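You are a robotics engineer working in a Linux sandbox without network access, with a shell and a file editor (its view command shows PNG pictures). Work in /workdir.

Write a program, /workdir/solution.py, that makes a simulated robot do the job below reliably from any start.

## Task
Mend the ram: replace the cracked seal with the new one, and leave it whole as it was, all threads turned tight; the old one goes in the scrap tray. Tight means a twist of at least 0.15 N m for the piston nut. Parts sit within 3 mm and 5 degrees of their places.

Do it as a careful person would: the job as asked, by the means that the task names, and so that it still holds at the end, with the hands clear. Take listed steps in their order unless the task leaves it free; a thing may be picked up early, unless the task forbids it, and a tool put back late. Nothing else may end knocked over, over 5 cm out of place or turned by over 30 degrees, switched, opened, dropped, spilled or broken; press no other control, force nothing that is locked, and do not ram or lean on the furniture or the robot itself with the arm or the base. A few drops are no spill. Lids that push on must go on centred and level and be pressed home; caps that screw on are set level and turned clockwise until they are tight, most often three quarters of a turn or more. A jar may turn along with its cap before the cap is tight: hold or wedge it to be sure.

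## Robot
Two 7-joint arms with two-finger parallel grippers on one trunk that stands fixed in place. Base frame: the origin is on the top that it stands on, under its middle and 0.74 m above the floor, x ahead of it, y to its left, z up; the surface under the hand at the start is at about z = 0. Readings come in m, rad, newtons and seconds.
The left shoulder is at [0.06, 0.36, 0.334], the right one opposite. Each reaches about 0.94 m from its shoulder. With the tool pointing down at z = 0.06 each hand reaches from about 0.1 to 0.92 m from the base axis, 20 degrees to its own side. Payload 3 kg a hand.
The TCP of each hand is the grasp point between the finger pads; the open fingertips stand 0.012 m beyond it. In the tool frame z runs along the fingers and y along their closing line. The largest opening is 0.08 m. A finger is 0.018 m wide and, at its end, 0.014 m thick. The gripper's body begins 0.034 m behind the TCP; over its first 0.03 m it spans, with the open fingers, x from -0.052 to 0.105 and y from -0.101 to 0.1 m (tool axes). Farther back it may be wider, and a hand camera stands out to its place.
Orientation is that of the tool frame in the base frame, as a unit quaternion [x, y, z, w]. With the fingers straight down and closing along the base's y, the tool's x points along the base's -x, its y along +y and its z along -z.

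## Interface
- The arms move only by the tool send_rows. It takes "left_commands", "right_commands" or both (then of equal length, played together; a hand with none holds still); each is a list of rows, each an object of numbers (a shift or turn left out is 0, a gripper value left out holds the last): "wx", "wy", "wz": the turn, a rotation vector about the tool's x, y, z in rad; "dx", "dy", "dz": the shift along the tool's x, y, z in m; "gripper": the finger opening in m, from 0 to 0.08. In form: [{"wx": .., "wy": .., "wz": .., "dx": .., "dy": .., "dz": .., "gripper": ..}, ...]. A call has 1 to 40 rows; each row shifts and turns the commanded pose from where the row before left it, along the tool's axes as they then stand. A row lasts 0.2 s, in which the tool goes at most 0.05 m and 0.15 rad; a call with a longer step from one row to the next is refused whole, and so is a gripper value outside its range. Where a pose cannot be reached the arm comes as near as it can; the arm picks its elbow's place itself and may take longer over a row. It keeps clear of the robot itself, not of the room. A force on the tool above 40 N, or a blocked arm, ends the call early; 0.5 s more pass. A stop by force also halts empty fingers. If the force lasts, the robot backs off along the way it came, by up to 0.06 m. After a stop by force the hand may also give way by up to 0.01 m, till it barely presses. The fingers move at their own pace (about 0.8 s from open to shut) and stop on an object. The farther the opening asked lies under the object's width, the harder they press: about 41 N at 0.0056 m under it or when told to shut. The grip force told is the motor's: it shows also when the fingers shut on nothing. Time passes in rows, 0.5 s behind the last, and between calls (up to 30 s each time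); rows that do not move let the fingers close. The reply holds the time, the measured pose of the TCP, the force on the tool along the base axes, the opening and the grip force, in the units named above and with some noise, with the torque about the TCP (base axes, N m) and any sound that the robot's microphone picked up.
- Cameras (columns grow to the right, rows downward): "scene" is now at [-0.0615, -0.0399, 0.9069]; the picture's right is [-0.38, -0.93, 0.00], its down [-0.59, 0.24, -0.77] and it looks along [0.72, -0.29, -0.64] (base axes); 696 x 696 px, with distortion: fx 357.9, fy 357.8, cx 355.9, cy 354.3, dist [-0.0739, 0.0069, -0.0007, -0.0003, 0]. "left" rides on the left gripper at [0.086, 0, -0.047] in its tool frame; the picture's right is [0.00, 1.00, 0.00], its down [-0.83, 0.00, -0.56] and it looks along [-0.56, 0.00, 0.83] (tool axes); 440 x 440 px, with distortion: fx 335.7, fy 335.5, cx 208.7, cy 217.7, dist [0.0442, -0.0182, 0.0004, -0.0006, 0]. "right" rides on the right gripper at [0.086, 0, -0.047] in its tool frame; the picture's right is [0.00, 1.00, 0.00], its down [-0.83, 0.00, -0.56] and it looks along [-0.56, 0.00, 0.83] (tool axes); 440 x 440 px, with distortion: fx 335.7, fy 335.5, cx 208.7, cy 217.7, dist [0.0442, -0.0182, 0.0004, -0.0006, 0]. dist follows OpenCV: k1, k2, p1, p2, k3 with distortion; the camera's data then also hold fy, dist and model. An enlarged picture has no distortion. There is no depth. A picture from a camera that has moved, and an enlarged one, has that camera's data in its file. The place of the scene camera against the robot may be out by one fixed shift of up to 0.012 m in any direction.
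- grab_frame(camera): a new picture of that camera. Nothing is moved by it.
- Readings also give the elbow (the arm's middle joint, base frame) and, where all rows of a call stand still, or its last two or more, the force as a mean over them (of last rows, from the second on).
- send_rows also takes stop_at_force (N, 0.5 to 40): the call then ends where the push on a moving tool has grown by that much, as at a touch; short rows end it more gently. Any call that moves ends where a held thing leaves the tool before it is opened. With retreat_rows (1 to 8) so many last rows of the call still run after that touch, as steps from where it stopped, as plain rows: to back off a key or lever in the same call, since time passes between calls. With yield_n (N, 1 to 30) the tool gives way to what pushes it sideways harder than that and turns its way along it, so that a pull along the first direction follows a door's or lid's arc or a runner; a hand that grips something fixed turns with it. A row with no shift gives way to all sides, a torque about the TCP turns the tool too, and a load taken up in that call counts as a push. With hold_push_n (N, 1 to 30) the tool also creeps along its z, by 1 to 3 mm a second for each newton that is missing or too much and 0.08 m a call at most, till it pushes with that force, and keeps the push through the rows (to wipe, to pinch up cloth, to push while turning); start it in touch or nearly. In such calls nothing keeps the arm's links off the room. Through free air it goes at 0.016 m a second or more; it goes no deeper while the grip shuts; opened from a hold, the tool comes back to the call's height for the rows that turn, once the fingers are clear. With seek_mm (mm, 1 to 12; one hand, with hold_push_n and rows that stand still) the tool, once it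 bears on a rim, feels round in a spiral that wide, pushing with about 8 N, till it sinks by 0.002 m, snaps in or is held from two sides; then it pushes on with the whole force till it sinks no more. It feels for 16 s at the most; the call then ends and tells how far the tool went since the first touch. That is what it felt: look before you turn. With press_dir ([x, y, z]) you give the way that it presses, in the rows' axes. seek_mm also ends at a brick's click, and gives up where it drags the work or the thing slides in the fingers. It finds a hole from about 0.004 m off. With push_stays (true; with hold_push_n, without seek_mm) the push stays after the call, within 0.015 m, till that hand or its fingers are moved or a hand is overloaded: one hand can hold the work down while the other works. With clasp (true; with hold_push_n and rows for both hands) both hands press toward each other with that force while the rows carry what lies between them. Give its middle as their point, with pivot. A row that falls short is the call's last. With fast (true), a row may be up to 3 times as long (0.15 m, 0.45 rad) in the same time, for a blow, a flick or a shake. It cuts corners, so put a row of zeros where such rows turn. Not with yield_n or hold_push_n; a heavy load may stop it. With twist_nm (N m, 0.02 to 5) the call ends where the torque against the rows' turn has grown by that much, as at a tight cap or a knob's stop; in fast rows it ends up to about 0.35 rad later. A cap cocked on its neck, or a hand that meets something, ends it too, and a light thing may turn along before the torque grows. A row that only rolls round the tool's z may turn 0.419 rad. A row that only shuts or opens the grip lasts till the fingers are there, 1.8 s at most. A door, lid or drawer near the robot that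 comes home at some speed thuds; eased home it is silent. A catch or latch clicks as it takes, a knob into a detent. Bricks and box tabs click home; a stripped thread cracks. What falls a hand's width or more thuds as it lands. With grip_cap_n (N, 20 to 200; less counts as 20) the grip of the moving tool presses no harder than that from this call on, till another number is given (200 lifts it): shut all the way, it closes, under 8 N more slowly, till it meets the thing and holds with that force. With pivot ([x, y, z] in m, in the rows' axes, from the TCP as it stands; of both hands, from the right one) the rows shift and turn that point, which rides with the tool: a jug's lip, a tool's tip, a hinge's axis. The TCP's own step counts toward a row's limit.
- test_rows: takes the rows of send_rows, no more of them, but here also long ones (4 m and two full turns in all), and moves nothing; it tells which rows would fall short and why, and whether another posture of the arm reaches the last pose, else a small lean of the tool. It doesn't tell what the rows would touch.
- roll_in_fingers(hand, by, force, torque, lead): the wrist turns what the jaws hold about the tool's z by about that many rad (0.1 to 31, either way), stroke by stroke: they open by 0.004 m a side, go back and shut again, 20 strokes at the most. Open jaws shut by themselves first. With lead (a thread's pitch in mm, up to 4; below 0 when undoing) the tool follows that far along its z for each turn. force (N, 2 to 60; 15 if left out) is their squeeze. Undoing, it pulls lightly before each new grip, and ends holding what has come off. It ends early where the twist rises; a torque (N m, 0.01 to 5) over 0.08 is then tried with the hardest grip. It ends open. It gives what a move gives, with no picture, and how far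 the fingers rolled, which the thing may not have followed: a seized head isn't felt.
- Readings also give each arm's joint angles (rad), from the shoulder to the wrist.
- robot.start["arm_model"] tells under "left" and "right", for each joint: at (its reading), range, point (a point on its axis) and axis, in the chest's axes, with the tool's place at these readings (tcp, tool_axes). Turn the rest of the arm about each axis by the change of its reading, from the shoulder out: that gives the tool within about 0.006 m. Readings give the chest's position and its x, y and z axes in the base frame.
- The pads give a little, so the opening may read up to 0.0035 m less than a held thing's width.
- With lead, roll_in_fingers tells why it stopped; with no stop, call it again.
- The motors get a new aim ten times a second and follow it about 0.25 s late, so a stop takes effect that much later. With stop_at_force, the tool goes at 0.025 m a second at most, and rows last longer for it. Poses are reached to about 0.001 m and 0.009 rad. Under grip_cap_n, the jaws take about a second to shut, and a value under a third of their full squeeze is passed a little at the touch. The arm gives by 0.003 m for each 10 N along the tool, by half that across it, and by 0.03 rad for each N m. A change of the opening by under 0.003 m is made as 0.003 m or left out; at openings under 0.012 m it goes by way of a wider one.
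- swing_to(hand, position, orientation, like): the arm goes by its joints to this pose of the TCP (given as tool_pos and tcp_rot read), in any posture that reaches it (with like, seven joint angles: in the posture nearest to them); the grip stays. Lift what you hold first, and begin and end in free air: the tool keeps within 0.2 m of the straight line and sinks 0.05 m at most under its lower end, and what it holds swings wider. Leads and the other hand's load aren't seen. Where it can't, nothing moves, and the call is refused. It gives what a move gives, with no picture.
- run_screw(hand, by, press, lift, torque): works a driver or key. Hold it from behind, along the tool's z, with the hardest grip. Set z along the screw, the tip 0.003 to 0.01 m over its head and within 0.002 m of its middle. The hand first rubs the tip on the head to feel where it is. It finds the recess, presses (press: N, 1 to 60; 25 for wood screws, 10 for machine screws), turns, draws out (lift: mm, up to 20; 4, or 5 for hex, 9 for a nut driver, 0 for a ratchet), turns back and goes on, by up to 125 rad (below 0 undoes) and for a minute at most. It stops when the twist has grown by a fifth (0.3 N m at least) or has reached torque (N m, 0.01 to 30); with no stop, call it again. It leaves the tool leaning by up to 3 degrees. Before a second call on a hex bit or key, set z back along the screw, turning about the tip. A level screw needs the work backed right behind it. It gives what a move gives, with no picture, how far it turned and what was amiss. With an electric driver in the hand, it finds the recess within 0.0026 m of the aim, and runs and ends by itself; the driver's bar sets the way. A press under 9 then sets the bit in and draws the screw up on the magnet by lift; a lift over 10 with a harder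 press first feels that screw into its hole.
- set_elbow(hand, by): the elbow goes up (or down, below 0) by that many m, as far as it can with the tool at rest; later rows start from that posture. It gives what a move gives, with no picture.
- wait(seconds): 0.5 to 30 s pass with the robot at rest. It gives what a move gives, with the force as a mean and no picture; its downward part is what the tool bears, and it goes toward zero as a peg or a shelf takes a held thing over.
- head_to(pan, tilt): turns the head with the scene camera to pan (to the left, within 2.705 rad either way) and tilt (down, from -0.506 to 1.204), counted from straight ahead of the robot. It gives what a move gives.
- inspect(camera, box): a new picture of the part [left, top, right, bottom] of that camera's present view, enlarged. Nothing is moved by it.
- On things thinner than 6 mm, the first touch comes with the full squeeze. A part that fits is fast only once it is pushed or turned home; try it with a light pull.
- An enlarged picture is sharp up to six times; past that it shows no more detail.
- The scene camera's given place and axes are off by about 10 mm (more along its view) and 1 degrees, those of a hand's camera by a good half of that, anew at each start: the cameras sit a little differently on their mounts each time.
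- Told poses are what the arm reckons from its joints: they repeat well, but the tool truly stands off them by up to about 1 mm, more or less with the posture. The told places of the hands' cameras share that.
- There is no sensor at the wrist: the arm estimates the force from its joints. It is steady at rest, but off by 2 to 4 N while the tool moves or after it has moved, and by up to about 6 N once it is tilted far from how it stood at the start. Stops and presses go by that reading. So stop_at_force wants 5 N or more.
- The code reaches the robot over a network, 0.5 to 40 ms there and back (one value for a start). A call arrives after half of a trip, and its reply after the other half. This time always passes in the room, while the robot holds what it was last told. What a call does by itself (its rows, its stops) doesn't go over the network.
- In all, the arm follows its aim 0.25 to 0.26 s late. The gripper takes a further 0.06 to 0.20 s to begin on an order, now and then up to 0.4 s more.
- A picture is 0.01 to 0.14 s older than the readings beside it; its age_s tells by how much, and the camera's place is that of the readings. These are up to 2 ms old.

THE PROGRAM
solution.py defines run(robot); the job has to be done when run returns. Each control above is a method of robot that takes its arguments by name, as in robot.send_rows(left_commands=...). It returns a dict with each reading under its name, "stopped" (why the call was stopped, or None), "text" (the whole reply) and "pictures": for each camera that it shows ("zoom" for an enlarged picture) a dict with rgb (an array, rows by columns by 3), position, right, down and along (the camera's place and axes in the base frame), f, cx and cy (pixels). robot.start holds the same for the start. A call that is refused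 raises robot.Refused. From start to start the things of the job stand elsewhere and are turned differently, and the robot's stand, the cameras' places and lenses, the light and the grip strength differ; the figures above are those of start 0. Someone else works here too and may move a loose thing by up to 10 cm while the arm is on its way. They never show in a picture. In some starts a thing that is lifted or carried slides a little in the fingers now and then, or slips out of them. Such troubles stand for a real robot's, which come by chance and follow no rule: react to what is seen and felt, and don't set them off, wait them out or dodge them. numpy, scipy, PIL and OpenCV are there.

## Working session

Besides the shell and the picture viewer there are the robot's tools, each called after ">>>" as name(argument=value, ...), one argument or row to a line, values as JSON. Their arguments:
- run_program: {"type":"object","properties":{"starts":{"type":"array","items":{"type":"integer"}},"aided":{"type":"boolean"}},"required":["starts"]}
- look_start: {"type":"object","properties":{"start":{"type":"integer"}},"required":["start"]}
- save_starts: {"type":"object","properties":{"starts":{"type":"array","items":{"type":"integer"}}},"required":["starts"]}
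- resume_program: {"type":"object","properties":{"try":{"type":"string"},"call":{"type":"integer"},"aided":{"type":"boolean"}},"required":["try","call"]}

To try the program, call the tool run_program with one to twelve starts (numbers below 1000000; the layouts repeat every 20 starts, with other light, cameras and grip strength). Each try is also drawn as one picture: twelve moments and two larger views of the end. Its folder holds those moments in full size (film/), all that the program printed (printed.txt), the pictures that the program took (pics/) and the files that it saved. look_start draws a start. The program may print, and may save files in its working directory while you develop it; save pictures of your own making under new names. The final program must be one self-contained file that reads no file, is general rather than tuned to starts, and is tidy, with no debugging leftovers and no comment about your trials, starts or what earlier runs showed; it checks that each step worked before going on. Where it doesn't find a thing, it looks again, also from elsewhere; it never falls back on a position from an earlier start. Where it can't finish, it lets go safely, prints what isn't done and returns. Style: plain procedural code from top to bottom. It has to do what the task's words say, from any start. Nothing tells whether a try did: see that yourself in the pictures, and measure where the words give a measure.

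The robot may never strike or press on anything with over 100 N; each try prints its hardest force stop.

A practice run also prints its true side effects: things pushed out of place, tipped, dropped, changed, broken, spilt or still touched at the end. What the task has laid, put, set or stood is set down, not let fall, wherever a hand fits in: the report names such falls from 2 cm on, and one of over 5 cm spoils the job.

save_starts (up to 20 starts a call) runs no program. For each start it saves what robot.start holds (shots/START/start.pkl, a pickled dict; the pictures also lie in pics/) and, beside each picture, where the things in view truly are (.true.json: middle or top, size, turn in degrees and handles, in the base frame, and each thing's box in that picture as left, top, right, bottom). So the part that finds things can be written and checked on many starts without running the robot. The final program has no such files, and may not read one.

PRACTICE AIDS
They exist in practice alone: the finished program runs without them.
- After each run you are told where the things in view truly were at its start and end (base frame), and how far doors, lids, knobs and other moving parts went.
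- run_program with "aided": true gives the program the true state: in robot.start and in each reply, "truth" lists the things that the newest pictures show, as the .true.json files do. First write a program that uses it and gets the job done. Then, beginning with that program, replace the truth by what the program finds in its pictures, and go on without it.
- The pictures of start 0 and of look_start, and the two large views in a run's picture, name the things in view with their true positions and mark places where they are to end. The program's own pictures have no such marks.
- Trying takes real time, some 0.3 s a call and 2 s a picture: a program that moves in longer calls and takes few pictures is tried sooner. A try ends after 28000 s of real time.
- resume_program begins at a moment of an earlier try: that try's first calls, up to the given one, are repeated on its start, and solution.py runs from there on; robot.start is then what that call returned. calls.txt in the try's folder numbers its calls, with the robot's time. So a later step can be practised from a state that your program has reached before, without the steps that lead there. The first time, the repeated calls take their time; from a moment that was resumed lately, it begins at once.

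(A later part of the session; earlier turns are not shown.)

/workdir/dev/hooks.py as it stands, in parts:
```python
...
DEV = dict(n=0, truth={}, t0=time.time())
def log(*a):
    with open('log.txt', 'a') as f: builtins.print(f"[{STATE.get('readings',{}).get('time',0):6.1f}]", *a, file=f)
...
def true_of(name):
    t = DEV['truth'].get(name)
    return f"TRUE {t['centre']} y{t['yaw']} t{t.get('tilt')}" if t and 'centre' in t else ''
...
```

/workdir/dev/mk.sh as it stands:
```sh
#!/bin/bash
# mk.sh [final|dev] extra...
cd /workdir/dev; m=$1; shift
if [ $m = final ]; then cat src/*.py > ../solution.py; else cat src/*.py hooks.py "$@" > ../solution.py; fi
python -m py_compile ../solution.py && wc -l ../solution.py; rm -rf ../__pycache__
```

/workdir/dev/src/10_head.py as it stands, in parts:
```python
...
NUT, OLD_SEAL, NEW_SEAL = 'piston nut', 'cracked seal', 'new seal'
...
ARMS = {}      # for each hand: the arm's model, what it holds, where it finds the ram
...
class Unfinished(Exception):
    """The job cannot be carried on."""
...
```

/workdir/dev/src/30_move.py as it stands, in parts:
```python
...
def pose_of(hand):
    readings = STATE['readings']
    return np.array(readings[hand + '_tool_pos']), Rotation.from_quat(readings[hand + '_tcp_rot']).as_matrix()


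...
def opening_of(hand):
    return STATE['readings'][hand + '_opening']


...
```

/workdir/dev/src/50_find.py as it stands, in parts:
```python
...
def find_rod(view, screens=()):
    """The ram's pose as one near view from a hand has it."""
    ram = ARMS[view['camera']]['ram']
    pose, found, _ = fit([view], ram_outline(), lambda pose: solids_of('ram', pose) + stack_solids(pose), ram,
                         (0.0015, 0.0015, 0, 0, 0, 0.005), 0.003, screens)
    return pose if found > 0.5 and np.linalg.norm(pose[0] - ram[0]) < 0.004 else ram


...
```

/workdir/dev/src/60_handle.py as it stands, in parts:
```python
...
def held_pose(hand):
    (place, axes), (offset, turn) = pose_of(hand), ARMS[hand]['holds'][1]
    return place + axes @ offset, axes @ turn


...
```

View /workdir/runs/035_start120504/film.png

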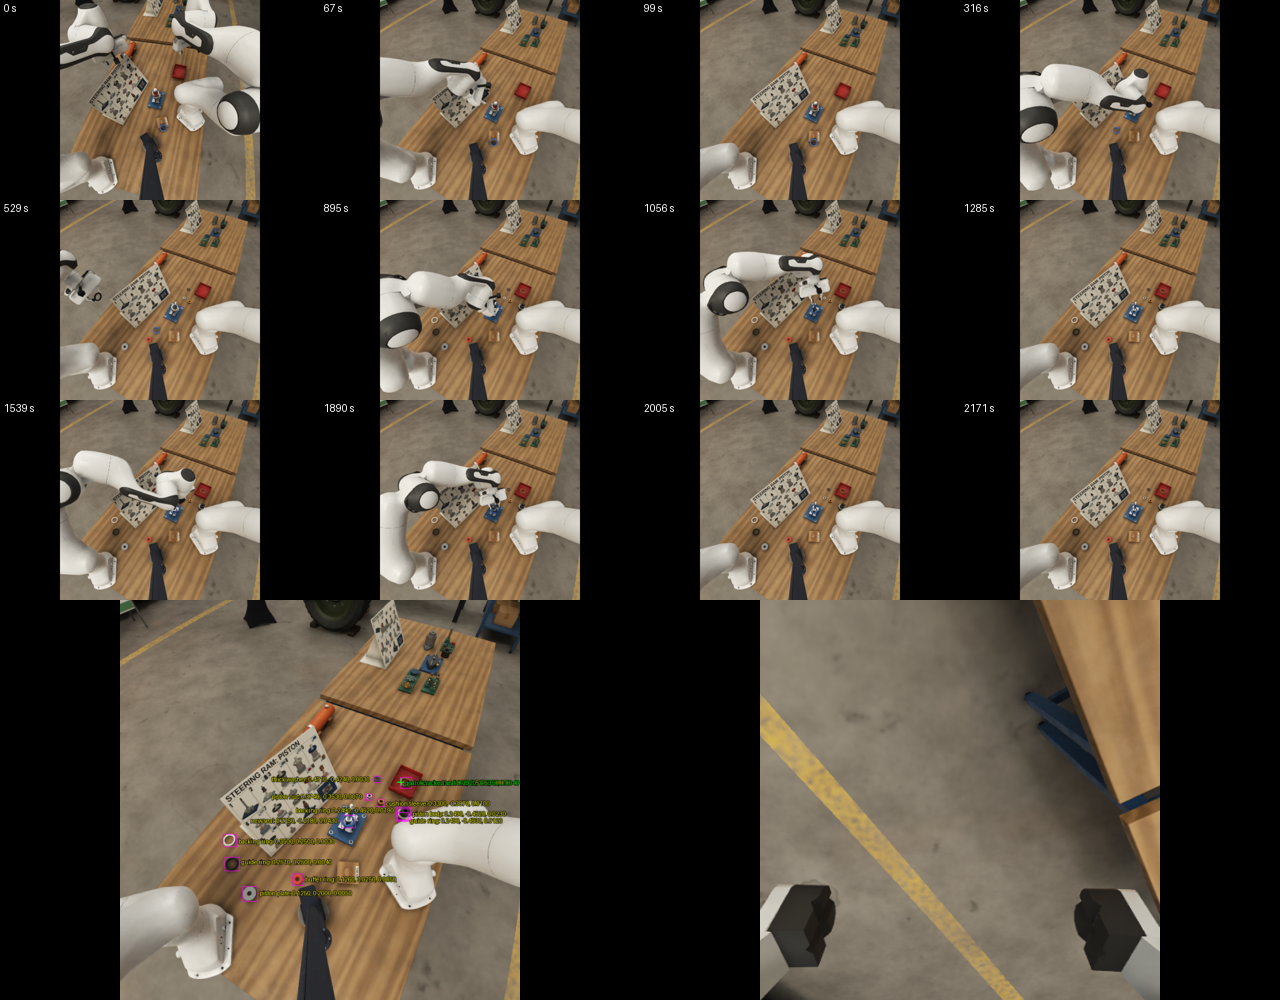

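```bash
cd /workdir; ls runs/035_start120504 | head; wc runs/035_start120504/calls.txt; head -c 1500 runs/035_start120504/calls.txt; for r in 120504 15321 467887; do echo; echo $r; grep -niE 'force|stop' runs/035_start$r/calls.txt | grep -v stop_at_force | cut -c1-250 | head -20; done
```

```text
calls.txt
film
film.png
pics
printed.txt
solution.py
 1039  4156 22834 runs/035_start120504/calls.txt
1 1.7 s swing_to
2 3.4 s swing_to
3 6.1 s swing_to
4 8.3 s swing_to
5 10.9 s swing_to
6 12.1 s head_to
7 12.1 s grab_frame
8 12.5 s inspect
9 13.2 s inspect
10 14.7 s head_to
11 14.7 s grab_frame
12 17.2 s inspect
13 19.1 s inspect
14 19.9 s test_rows
15 25.4 s send_rows
16 26.4 s wait
17 26.4 s grab_frame
18 26.5 s test_rows
19 30.2 s send_rows
20 31.2 s wait
21 31.2 s grab_frame
22 31.3 s test_rows
23 36.8 s send_rows
24 37.9 s wait
25 37.9 s grab_frame
26 38.0 s test_rows
27 42.5 s send_rows
28 43.5 s wait
29 43.5 s grab_frame
30 48.0 s swing_to
31 49.7 s swing_to
32 49.9 s test_rows
33 58.8 s send_rows
34 59.8 s wait
35 59.8 s grab_frame
36 59.9 s test_rows
37 66.8 s send_rows
38 67.9 s wait
39 67.9 s grab_frame
40 68.0 s test_rows
41 72.5 s send_rows
42 73.5 s wait
43 73.5 s grab_frame
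44 73.7 s test_rows
45 79.7 s send_rows
46 80.7 s wait
47 80.7 s grab_frame
48 83.9 s swing_to
49 85.7 s swing_to
50 88.4 s swing_to
51 90.2 s swing_to
52 91.2 s head_to
53 91.2 s grab_frame
54 91.3 s inspect
55 92.8 s head_to
56 92.9 s grab_frame
57 95.3 s inspect
58 97.2 s inspect
59 98.8 s head_to
60 98.8 s grab_frame
61 99.8 s head_to
62 99.9 s grab_frame
63 99.9 s inspect
64 103.5 s inspect
65 108.2 s swing_to
66 109.9 s swing_to
67 111.8 s swing_to
68 112.8 s wait
69 112.8 s grab_frame
70 112.9 s test_rows
71 115.2 s send_rows
72 116.2 s wait
73 116.2 s grab_frame
74 129.2 s send_rows
75 129.2 s test_rows
76 131.2 s send_rows
77 131.2 s test_rows
78 131.2 s grab_frame
79 132.4 s send
120504

15321

467887
```

```bash
cd /workdir && awk '$2>780 && $2<1130' runs/035_start120504/calls.txt | awk '{printf "%s:%s:%s ", $1,$2,substr($4,1,5)}' | fold -w 220; echo; ls runs/035_start120504/pics | grep png | tr '\n' ' '; cat mont.py
```

```text
397:781.6:swing 398:783.8:swing 399:785.9:swing 400:787.5:swing 401:789.1:send_ 402:792.0:swing 403:794.4:swing 404:794.4:test_ 405:794.4:grab_ 406:795.6:send_ 407:797.3:send_ 408:798.9:send_ 409:800.4:send_ 410:806.6:te
st_ 411:814.5:send_ 412:814.6:test_ 413:816.7:send_ 414:819.0:send_ 415:819.9:send_ 416:820.9:send_ 417:822.2:send_ 418:822.2:grab_ 419:824.5:swing 420:827.2:swing 421:829.4:swing 422:832.1:swing 423:833.7:send_ 424:833.
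8:test_ 425:839.0:send_ 426:839.0:test_ 427:839.0:grab_ 428:841.0:send_ 429:841.9:send_ 430:844.3:swing 431:846.7:swing 432:847.7:head_ 433:847.7:grab_ 434:849.9:swing 435:851.2:swing 436:852.6:swing 437:853.8:swing 438:
853.9:test_ 439:854.8:send_ 440:855.8:wait 441:855.8:grab_ 442:856.0:test_ 443:862.8:send_ 444:863.8:wait 445:863.8:grab_ 446:867.8:swing 447:869.7:swing 448:871.7:swing 449:873.4:send_ 450:873.4:test_ 451:878.6:send_ 45
2:878.7:test_ 453:878.7:grab_ 454:879.9:send_ 455:881.6:send_ 456:883.2:send_ 457:884.7:send_ 458:884.9:test_ 459:891.5:send_ 460:891.5:test_ 461:891.6:grab_ 462:894.9:send_ 463:895.0:grab_ 464:896.3:send_ 465:902.4:send
_ 466:903.3:send_ 467:904.3:send_ 468:905.6:send_ 469:906.5:send_ 470:909.0:send_ 471:909.9:send_ 472:912.2:send_ 473:913.0:send_ 474:914.1:send_ 475:914.8:test_ 476:916.5:send_ 477:917.6:wait 478:917.6:grab_ 479:917.6:t
est_ 480:921.2:send_ 481:922.2:wait 482:922.2:grab_ 483:924.0:send_ 484:924.0:test_ 485:926.7:send_ 486:926.8:test_ 487:926.8:grab_ 488:927.7:send_ 489:928.9:send_ 490:937.4:send_ 491:940.1:send_ 492:941.0:send_ 493:943.
3:send_ 494:943.4:test_ 495:944.1:send_ 496:945.4:swing 497:947.0:swing 498:948.7:swing 499:949.7:head_ 500:949.7:grab_ 501:950.5:test_ 502:959.0:send_ 503:960.0:wait 504:960.0:grab_ 505:960.1:test_ 506:964.2:send_ 507:9
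65.2:wait 508:965.2:grab_ 509:996.5:swing 510:998.9:swing 511:1000.5:swing 512:1002.9:swing 513:1004.0:send_ 514:1004.2:test_ 515:1012.3:send_ 516:1012.4:test_ 517:1012.4:grab_ 518:1013.6:send_ 519:1015.4:send_ 520:1018.
0:swing 521:1020.7:swing 522:1020.8:test_ 523:1028.1:send_ 524:1029.2:wait 525:1029.2:grab_ 526:1029.2:test_ 527:1033.5:send_ 528:1034.6:wait 529:1034.6:grab_ 530:1036.2:send_ 531:1036.2:test_ 532:1038.9:send_ 533:1038.9
:test_ 534:1039.0:grab_ 535:1039.9:send_ 536:1041.0:send_ 537:1049.6:send_ 538:1052.3:send_ 539:1053.2:send_ 540:1055.5:send_ 541:1055.5:test_ 542:1056.3:send_ 543:1057.3:swing 544:1059.4:swing 545:1062.1:swing 546:1063.
1:head_ 547:1063.1:grab_ 548:1063.8:test_ 549:1072.3:send_ 550:1073.3:wait 551:1073.3:grab_ 552:1073.4:test_ 553:1078.2:send_ 554:1079.3:wait 555:1079.3:grab_ 556:1110.7:swing 557:1113.0:swing 558:1115.5:swing 559:1117.9
:swing 560:1119.6:send_ 561:1119.7:test_ 562:1127.8:send_ 563:1127.9:test_ 564:1127.9:grab_ 565:1129.1:send_ 
000_left.png 000_right.png 000_scene.png 009_scene.png 010_zoom.png 011_zoom.png 013_scene.png 014_zoom.png 015_zoom.png 021_right.png 026_right.png 031_right.png 036_right.png 044_left.png 049_left.png 054_left.png 059_left.png 067_scene.png 068_zoom.png 070_scene.png 071_zoom.png 072_zoom.png 075_scene.png 077_scene.png 078_zoom.png 079_zoom.png 085_left.png 090_left.png 096_left.png 1002_right.png 1010_left.png 1014_left.png 1019_left.png 1033_scene.png 1038_left.png 1042_left.png 1052_right.png 1060_left.png 1064_left.png 1069_left.png 1084_scene.png 1090_left.png 1094_left.png 114_left.png 123_scene.png 130_left.png 153_left.png 159_left.png 174_left.png 178_left.png 193_left.png 198_left.png 221_left.png 230_left.png 247_left.png 253_left.png 282_left.png 294_left.png 315_left.png 333_left.png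 362_left.png 373_right.png 381_right.png 385_right.png 392_right.png 399_left.png 408_left.png 410_left.png 438_left.png 449_right.png 463_right.png 472_left.png 478_scene.png 486_right.png 490_right.png 498_left.png 506_left.png 509_left.png 524_left.png 528_left.png 533_left.png 547_scene.png 551_left.png 555_left.png 565_right.png 573_left.png 577_left.png 582_left.png 596_scene.png 600_left.png 604_left.png 614_right.png 622_left.png 626_left.png 631_left.png 646_scene.png 651_left.png 655_left.png 662_left.png 669_left.png 673_left.png 678_left.png 692_scene.png 696_left.png 700_left.png 704_left.png 707_left.png 711_left.png 715_left.png 719_left.png 723_left.png 727_left.png 732_left.png 736_left.png 740_left.png 749_right.png 757_left.png 762_left.png 767_left.png 780_scene.png 786_left.png 790_left.png 799_right.png 807_left.png 812_left.png 817_left.png 831_scene.png 836_left.png 840_left.png 850_right.png 858_left.png 862_left.png 868_left.png 882_scene.png 888_left.png 892_left.png 902_right.png 910_left.png 914_left.png 919_left.png 933_scene.png 939_left.png 943_left.png 952_right.png 960_left.png 964_left.png 969_left.png 983_scene.png 988_left.png 992_left.png #!/usr/bin/env python3
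"""mont.py out cols size files... : labelled montage"""
import sys,os
from PIL import Image,ImageDraw
out,cols,size=sys.argv[1],int(sys.argv[2]),int(sys.argv[3]); fs=sys.argv[4:]
rows=(len(fs)+cols-1)//cols
im=Image.new('RGB',(cols*size,rows*size))
for i,f in enumerate(fs):
    a=Image.open(f).convert('RGB'); s=size/max(a.size); a=a.resize((int(a.size[0]*s),int(a.size[1]*s)),Image.LANCZOS)
    ImageDraw.Draw(a).text((3,3),'/'.join(f.split('/')[-3:]).replace('/pics','').replace('.png',''),fill=(255,255,0))
    im.paste(a,((i%cols)*size,(i//cols)*size))
im.save(out)
```

```bash
cd /workdir/runs/035_start120504/pics && python /workdir/mont.py /workdir/v/f1.png 5 400 333_left.png 362_left.png 373_right.png 381_right.png 385_right.png 392_right.png 399_left.png 408_left.png 410_left.png 438_left.png 449_right.png 463_right.png 472_left.png 478_scene.png 486_right.png 490_right.png 498_left.png 506_left.png 524_left.png 528_left.png; cd ..; awk '$2>540 && $2<790' calls.txt | awk '{printf "%s:%s:%s ", $1,$2,substr($4,1,5)}' | fold -w 220
```

```text
246:541.3:send_ 247:541.4:grab_ 248:542.5:send_ 249:542.7:test_ 250:543.4:send_ 251:546.0:swing 252:547.5:swing 253:549.0:swing 254:550.2:swing 255:551.6:swing 256:551.6:test_ 257:552.5:send_ 258:552.5:test_ 259:552.6:gr
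ab_ 260:553.5:send_ 261:557.8:send_ 262:558.7:send_ 263:560.3:send_ 264:564.6:send_ 265:565.5:send_ 266:567.0:test_ 267:567.7:send_ 268:569.6:swing 269:569.7:test_ 270:577.6:send_ 271:577.6:test_ 272:579.8:send_ 273:582.
3:send_ 274:583.2:send_ 275:584.1:send_ 276:585.4:send_ 277:585.4:grab_ 278:587.7:send_ 279:587.7:test_ 280:589.3:send_ 281:591.6:swing 282:594.0:swing 283:595.7:send_ 284:595.8:test_ 285:601.1:send_ 286:601.1:test_ 287:
602.8:swing 288:604.4:swing 289:605.9:swing 290:606.9:swing 291:607.0:test_ 292:607.9:send_ 293:607.9:test_ 294:607.9:grab_ 295:608.9:send_ 296:612.5:send_ 297:613.4:send_ 298:615.0:send_ 299:619.7:send_ 300:620.6:send_ 
301:621.6:send_ 302:622.5:send_ 303:623.9:send_ 304:626.8:send_ 305:628.5:send_ 306:629.4:send_ 307:631.0:send_ 308:631.0:test_ 309:631.7:send_ 310:633.4:swing 311:635.0:swing 312:640.8:test_ 313:645.5:send_ 314:645.5:te
st_ 315:647.6:send_ 316:650.0:send_ 317:651.3:send_ 318:652.2:send_ 319:653.1:send_ 320:654.5:send_ 321:654.5:grab_ 322:655.8:test_ 323:656.7:send_ 324:658.9:swing 325:660.4:swing 326:662.7:swing 327:664.2:swing 328:665.
2:send_ 329:665.2:test_ 330:670.8:send_ 331:670.9:test_ 332:670.9:grab_ 333:672.1:send_ 334:673.8:send_ 335:675.4:send_ 336:676.9:send_ 337:677.3:test_ 338:680.0:send_ 339:680.0:test_ 340:680.0:grab_ 341:680.6:test_ 342:
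682.1:send_ 343:682.2:test_ 344:682.2:grab_ 345:686.2:send_ 346:688.5:send_ 347:689.4:send_ 348:690.5:send_ 349:692.2:send_ 350:692.3:grab_ 351:694.8:swing 352:696.3:swing 353:697.2:send_ 354:697.3:test_ 355:706.6:send_ 
356:706.6:test_ 357:706.6:grab_ 358:707.9:send_ 359:709.6:send_ 360:710.5:send_ 361:712.1:send_ 362:713.7:send_ 363:713.8:test_ 364:717.6:send_ 365:717.6:test_ 366:717.6:grab_ 367:721.0:send_ 368:721.0:grab_ 369:722.4:se
nd_ 370:723.3:send_ 371:724.2:send_ 372:725.1:send_ 373:726.1:send_ 374:731.1:send_ 375:733.6:send_ 376:739.2:send_ 377:741.5:send_ 378:746.9:send_ 379:749.2:send_ 380:752.0:send_ 381:753.6:test_ 382:754.4:send_ 383:757.
1:swing 384:758.6:swing 385:758.6:test_ 386:759.7:send_ 387:759.8:test_ 388:761.9:send_ 389:764.2:send_ 390:765.7:send_ 391:766.6:send_ 392:767.6:send_ 393:768.9:send_ 394:768.9:grab_ 395:778.9:test_ 396:779.9:send_ 397:
781.6:swing 398:783.8:swing 399:785.9:swing 400:787.5:swing 401:789.1:send_ 
```

View /workdir/v/f1.png

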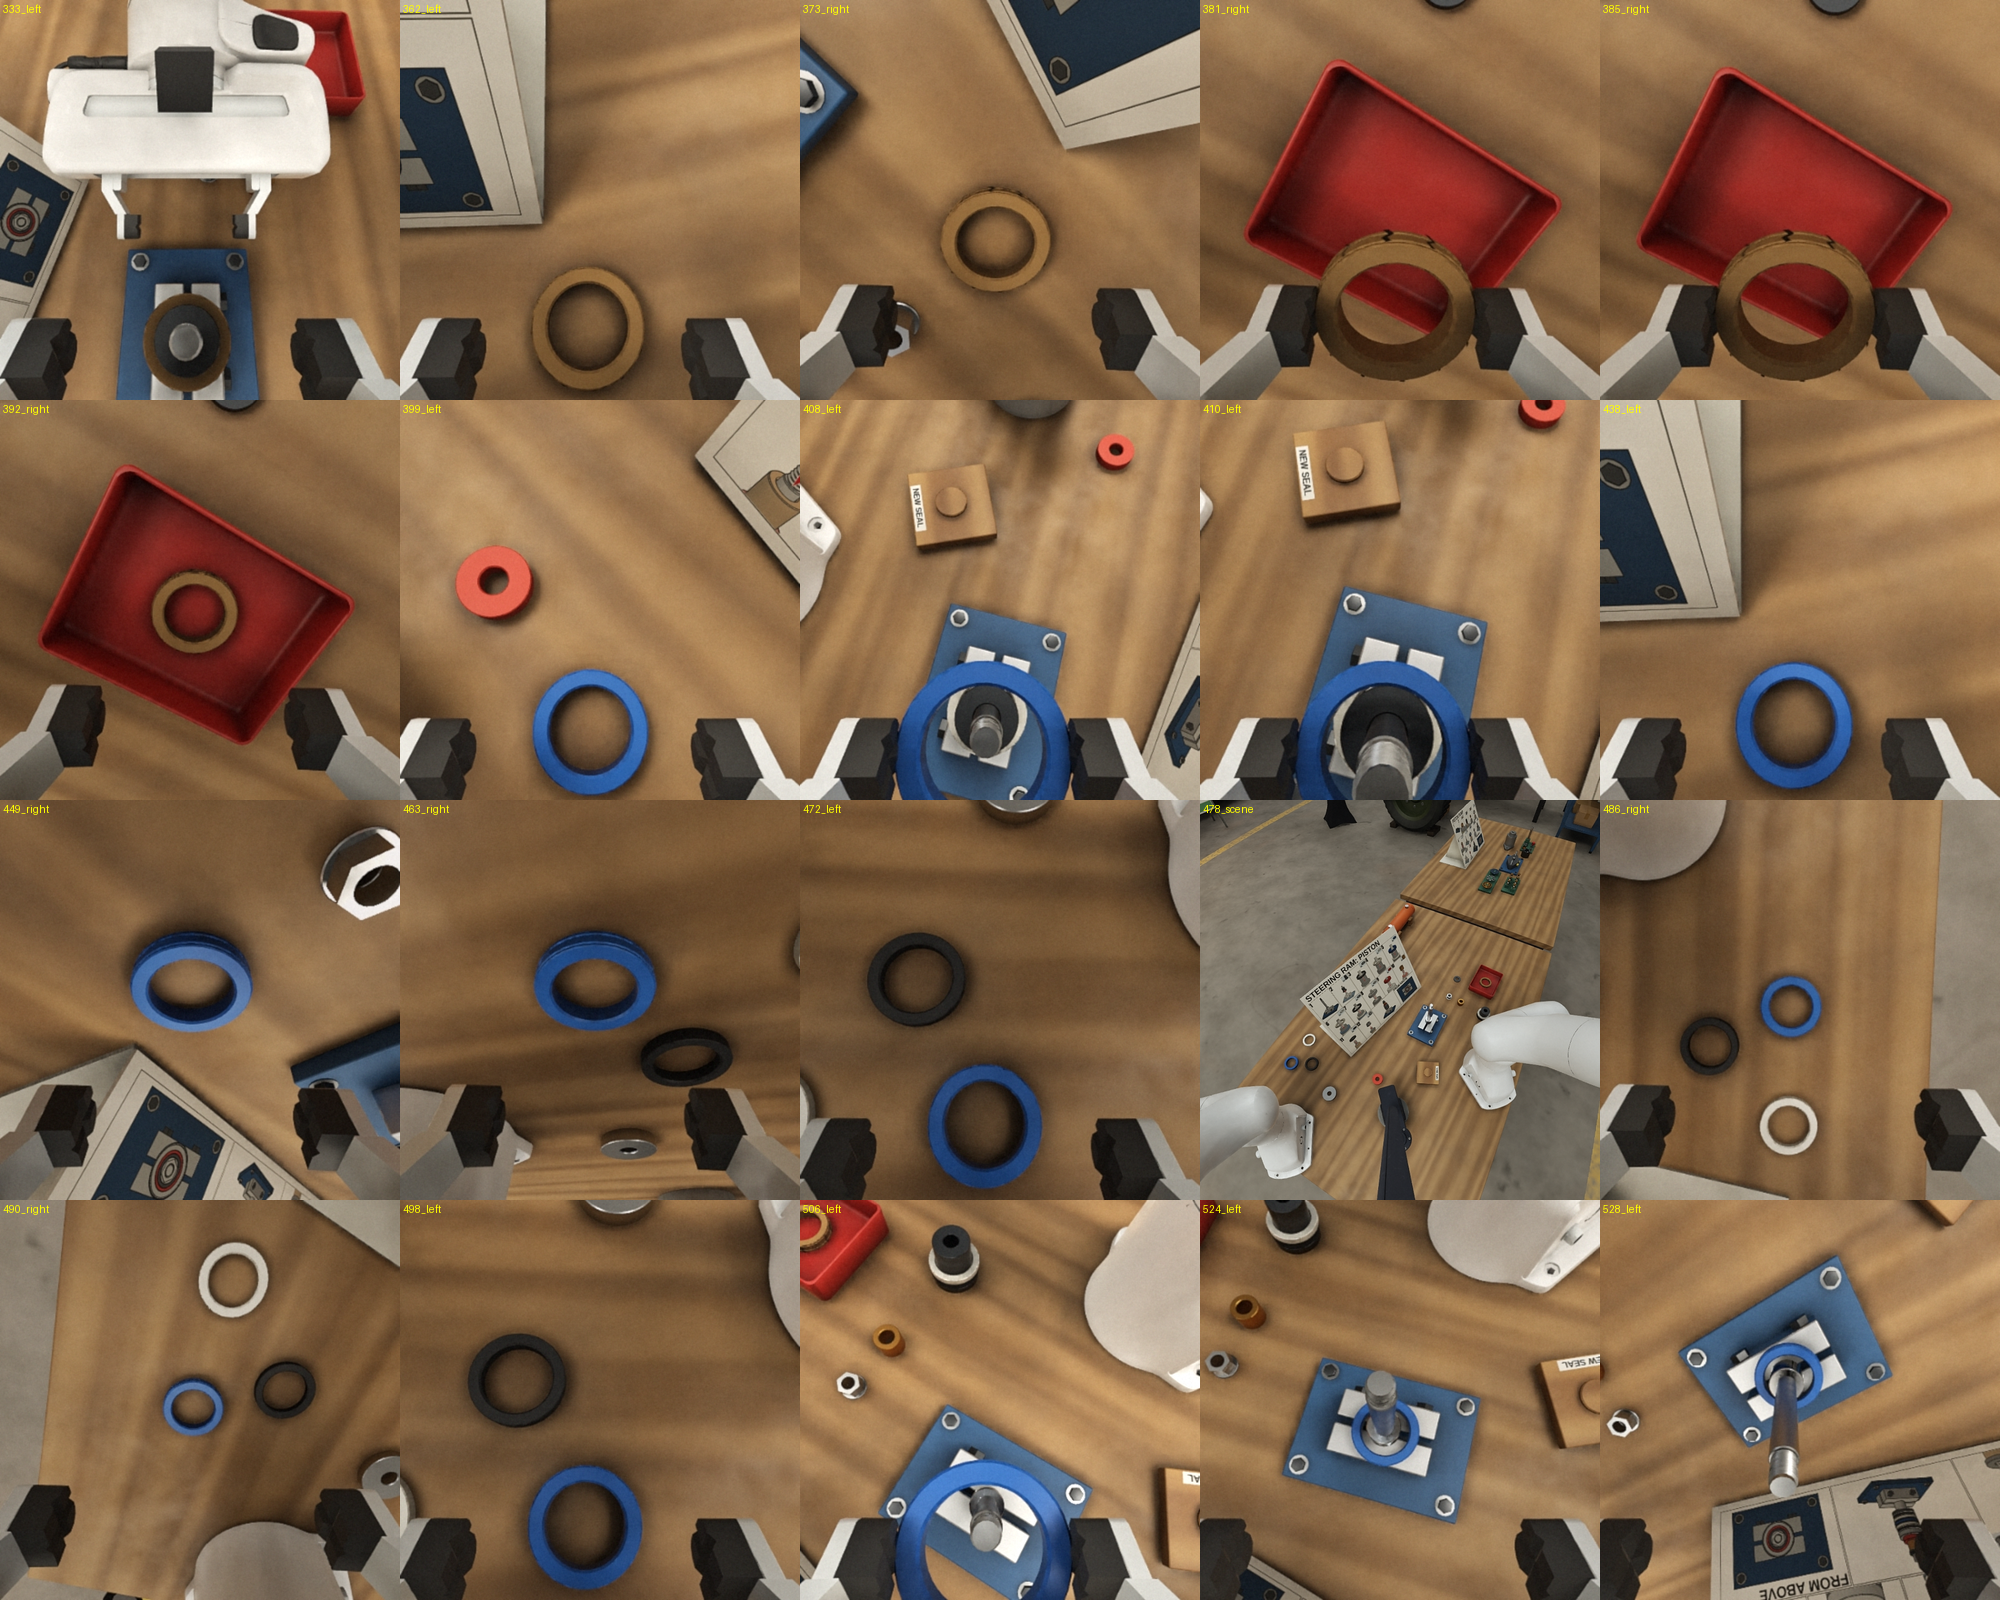

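```bash
cd /workdir && cat > dev/x_seal.py <<'E'
_call2 = call
def call(control, **arguments):
    r = _call2(control, **arguments)
    if DEV.get('watch') and control == 'send_rows':
        h = 'left' if 'left_commands' in arguments else 'right'
        opts = {k: v for k, v in arguments.items() if not k.endswith('commands') and k != 'press_dir'}
        held = held_pose(h) if ARMS[h]['holds'] else None
        log('      W', f"#{DEV['calls']}", len(arguments[h + '_commands']), opts, 'p', pose_of(h)[0], 'held', held and (held[0], np.round(np.degrees(held[1][:2, 2]), 1)),
            'F', r[h + '_contact_force'], 'T', r[h + '_wrist_torque'], 'op', opening_of(h), r[h + '_grasp_force'], 'seal', true_of(NEW_SEAL), 'body', true_of('piston body'), '|', str(r['stopped'])[:90])
    return r
_put_on2 = put_on
def put_on(name):
    DEV['watch'] = name == NEW_SEAL
    try: return _put_on2(name)
    finally: DEV['watch'] = False
_find_hub = find_hub
def find_hub(view, name, screens):
    r = _find_hub(view, name, screens)
    log('      hub', r[0], 'rod', find_rod(view, screens)[0], 'ram', ARMS[view['camera']]['ram'][0], true_of('piston body'))
    return r
_mount2 = mount
def mount(name):
    if name != NEW_SEAL: raise Unfinished('enough')
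    _mount2(name)
E
dev/mk.sh dev x_seal.py
```

```text
2306 ../solution.py
```

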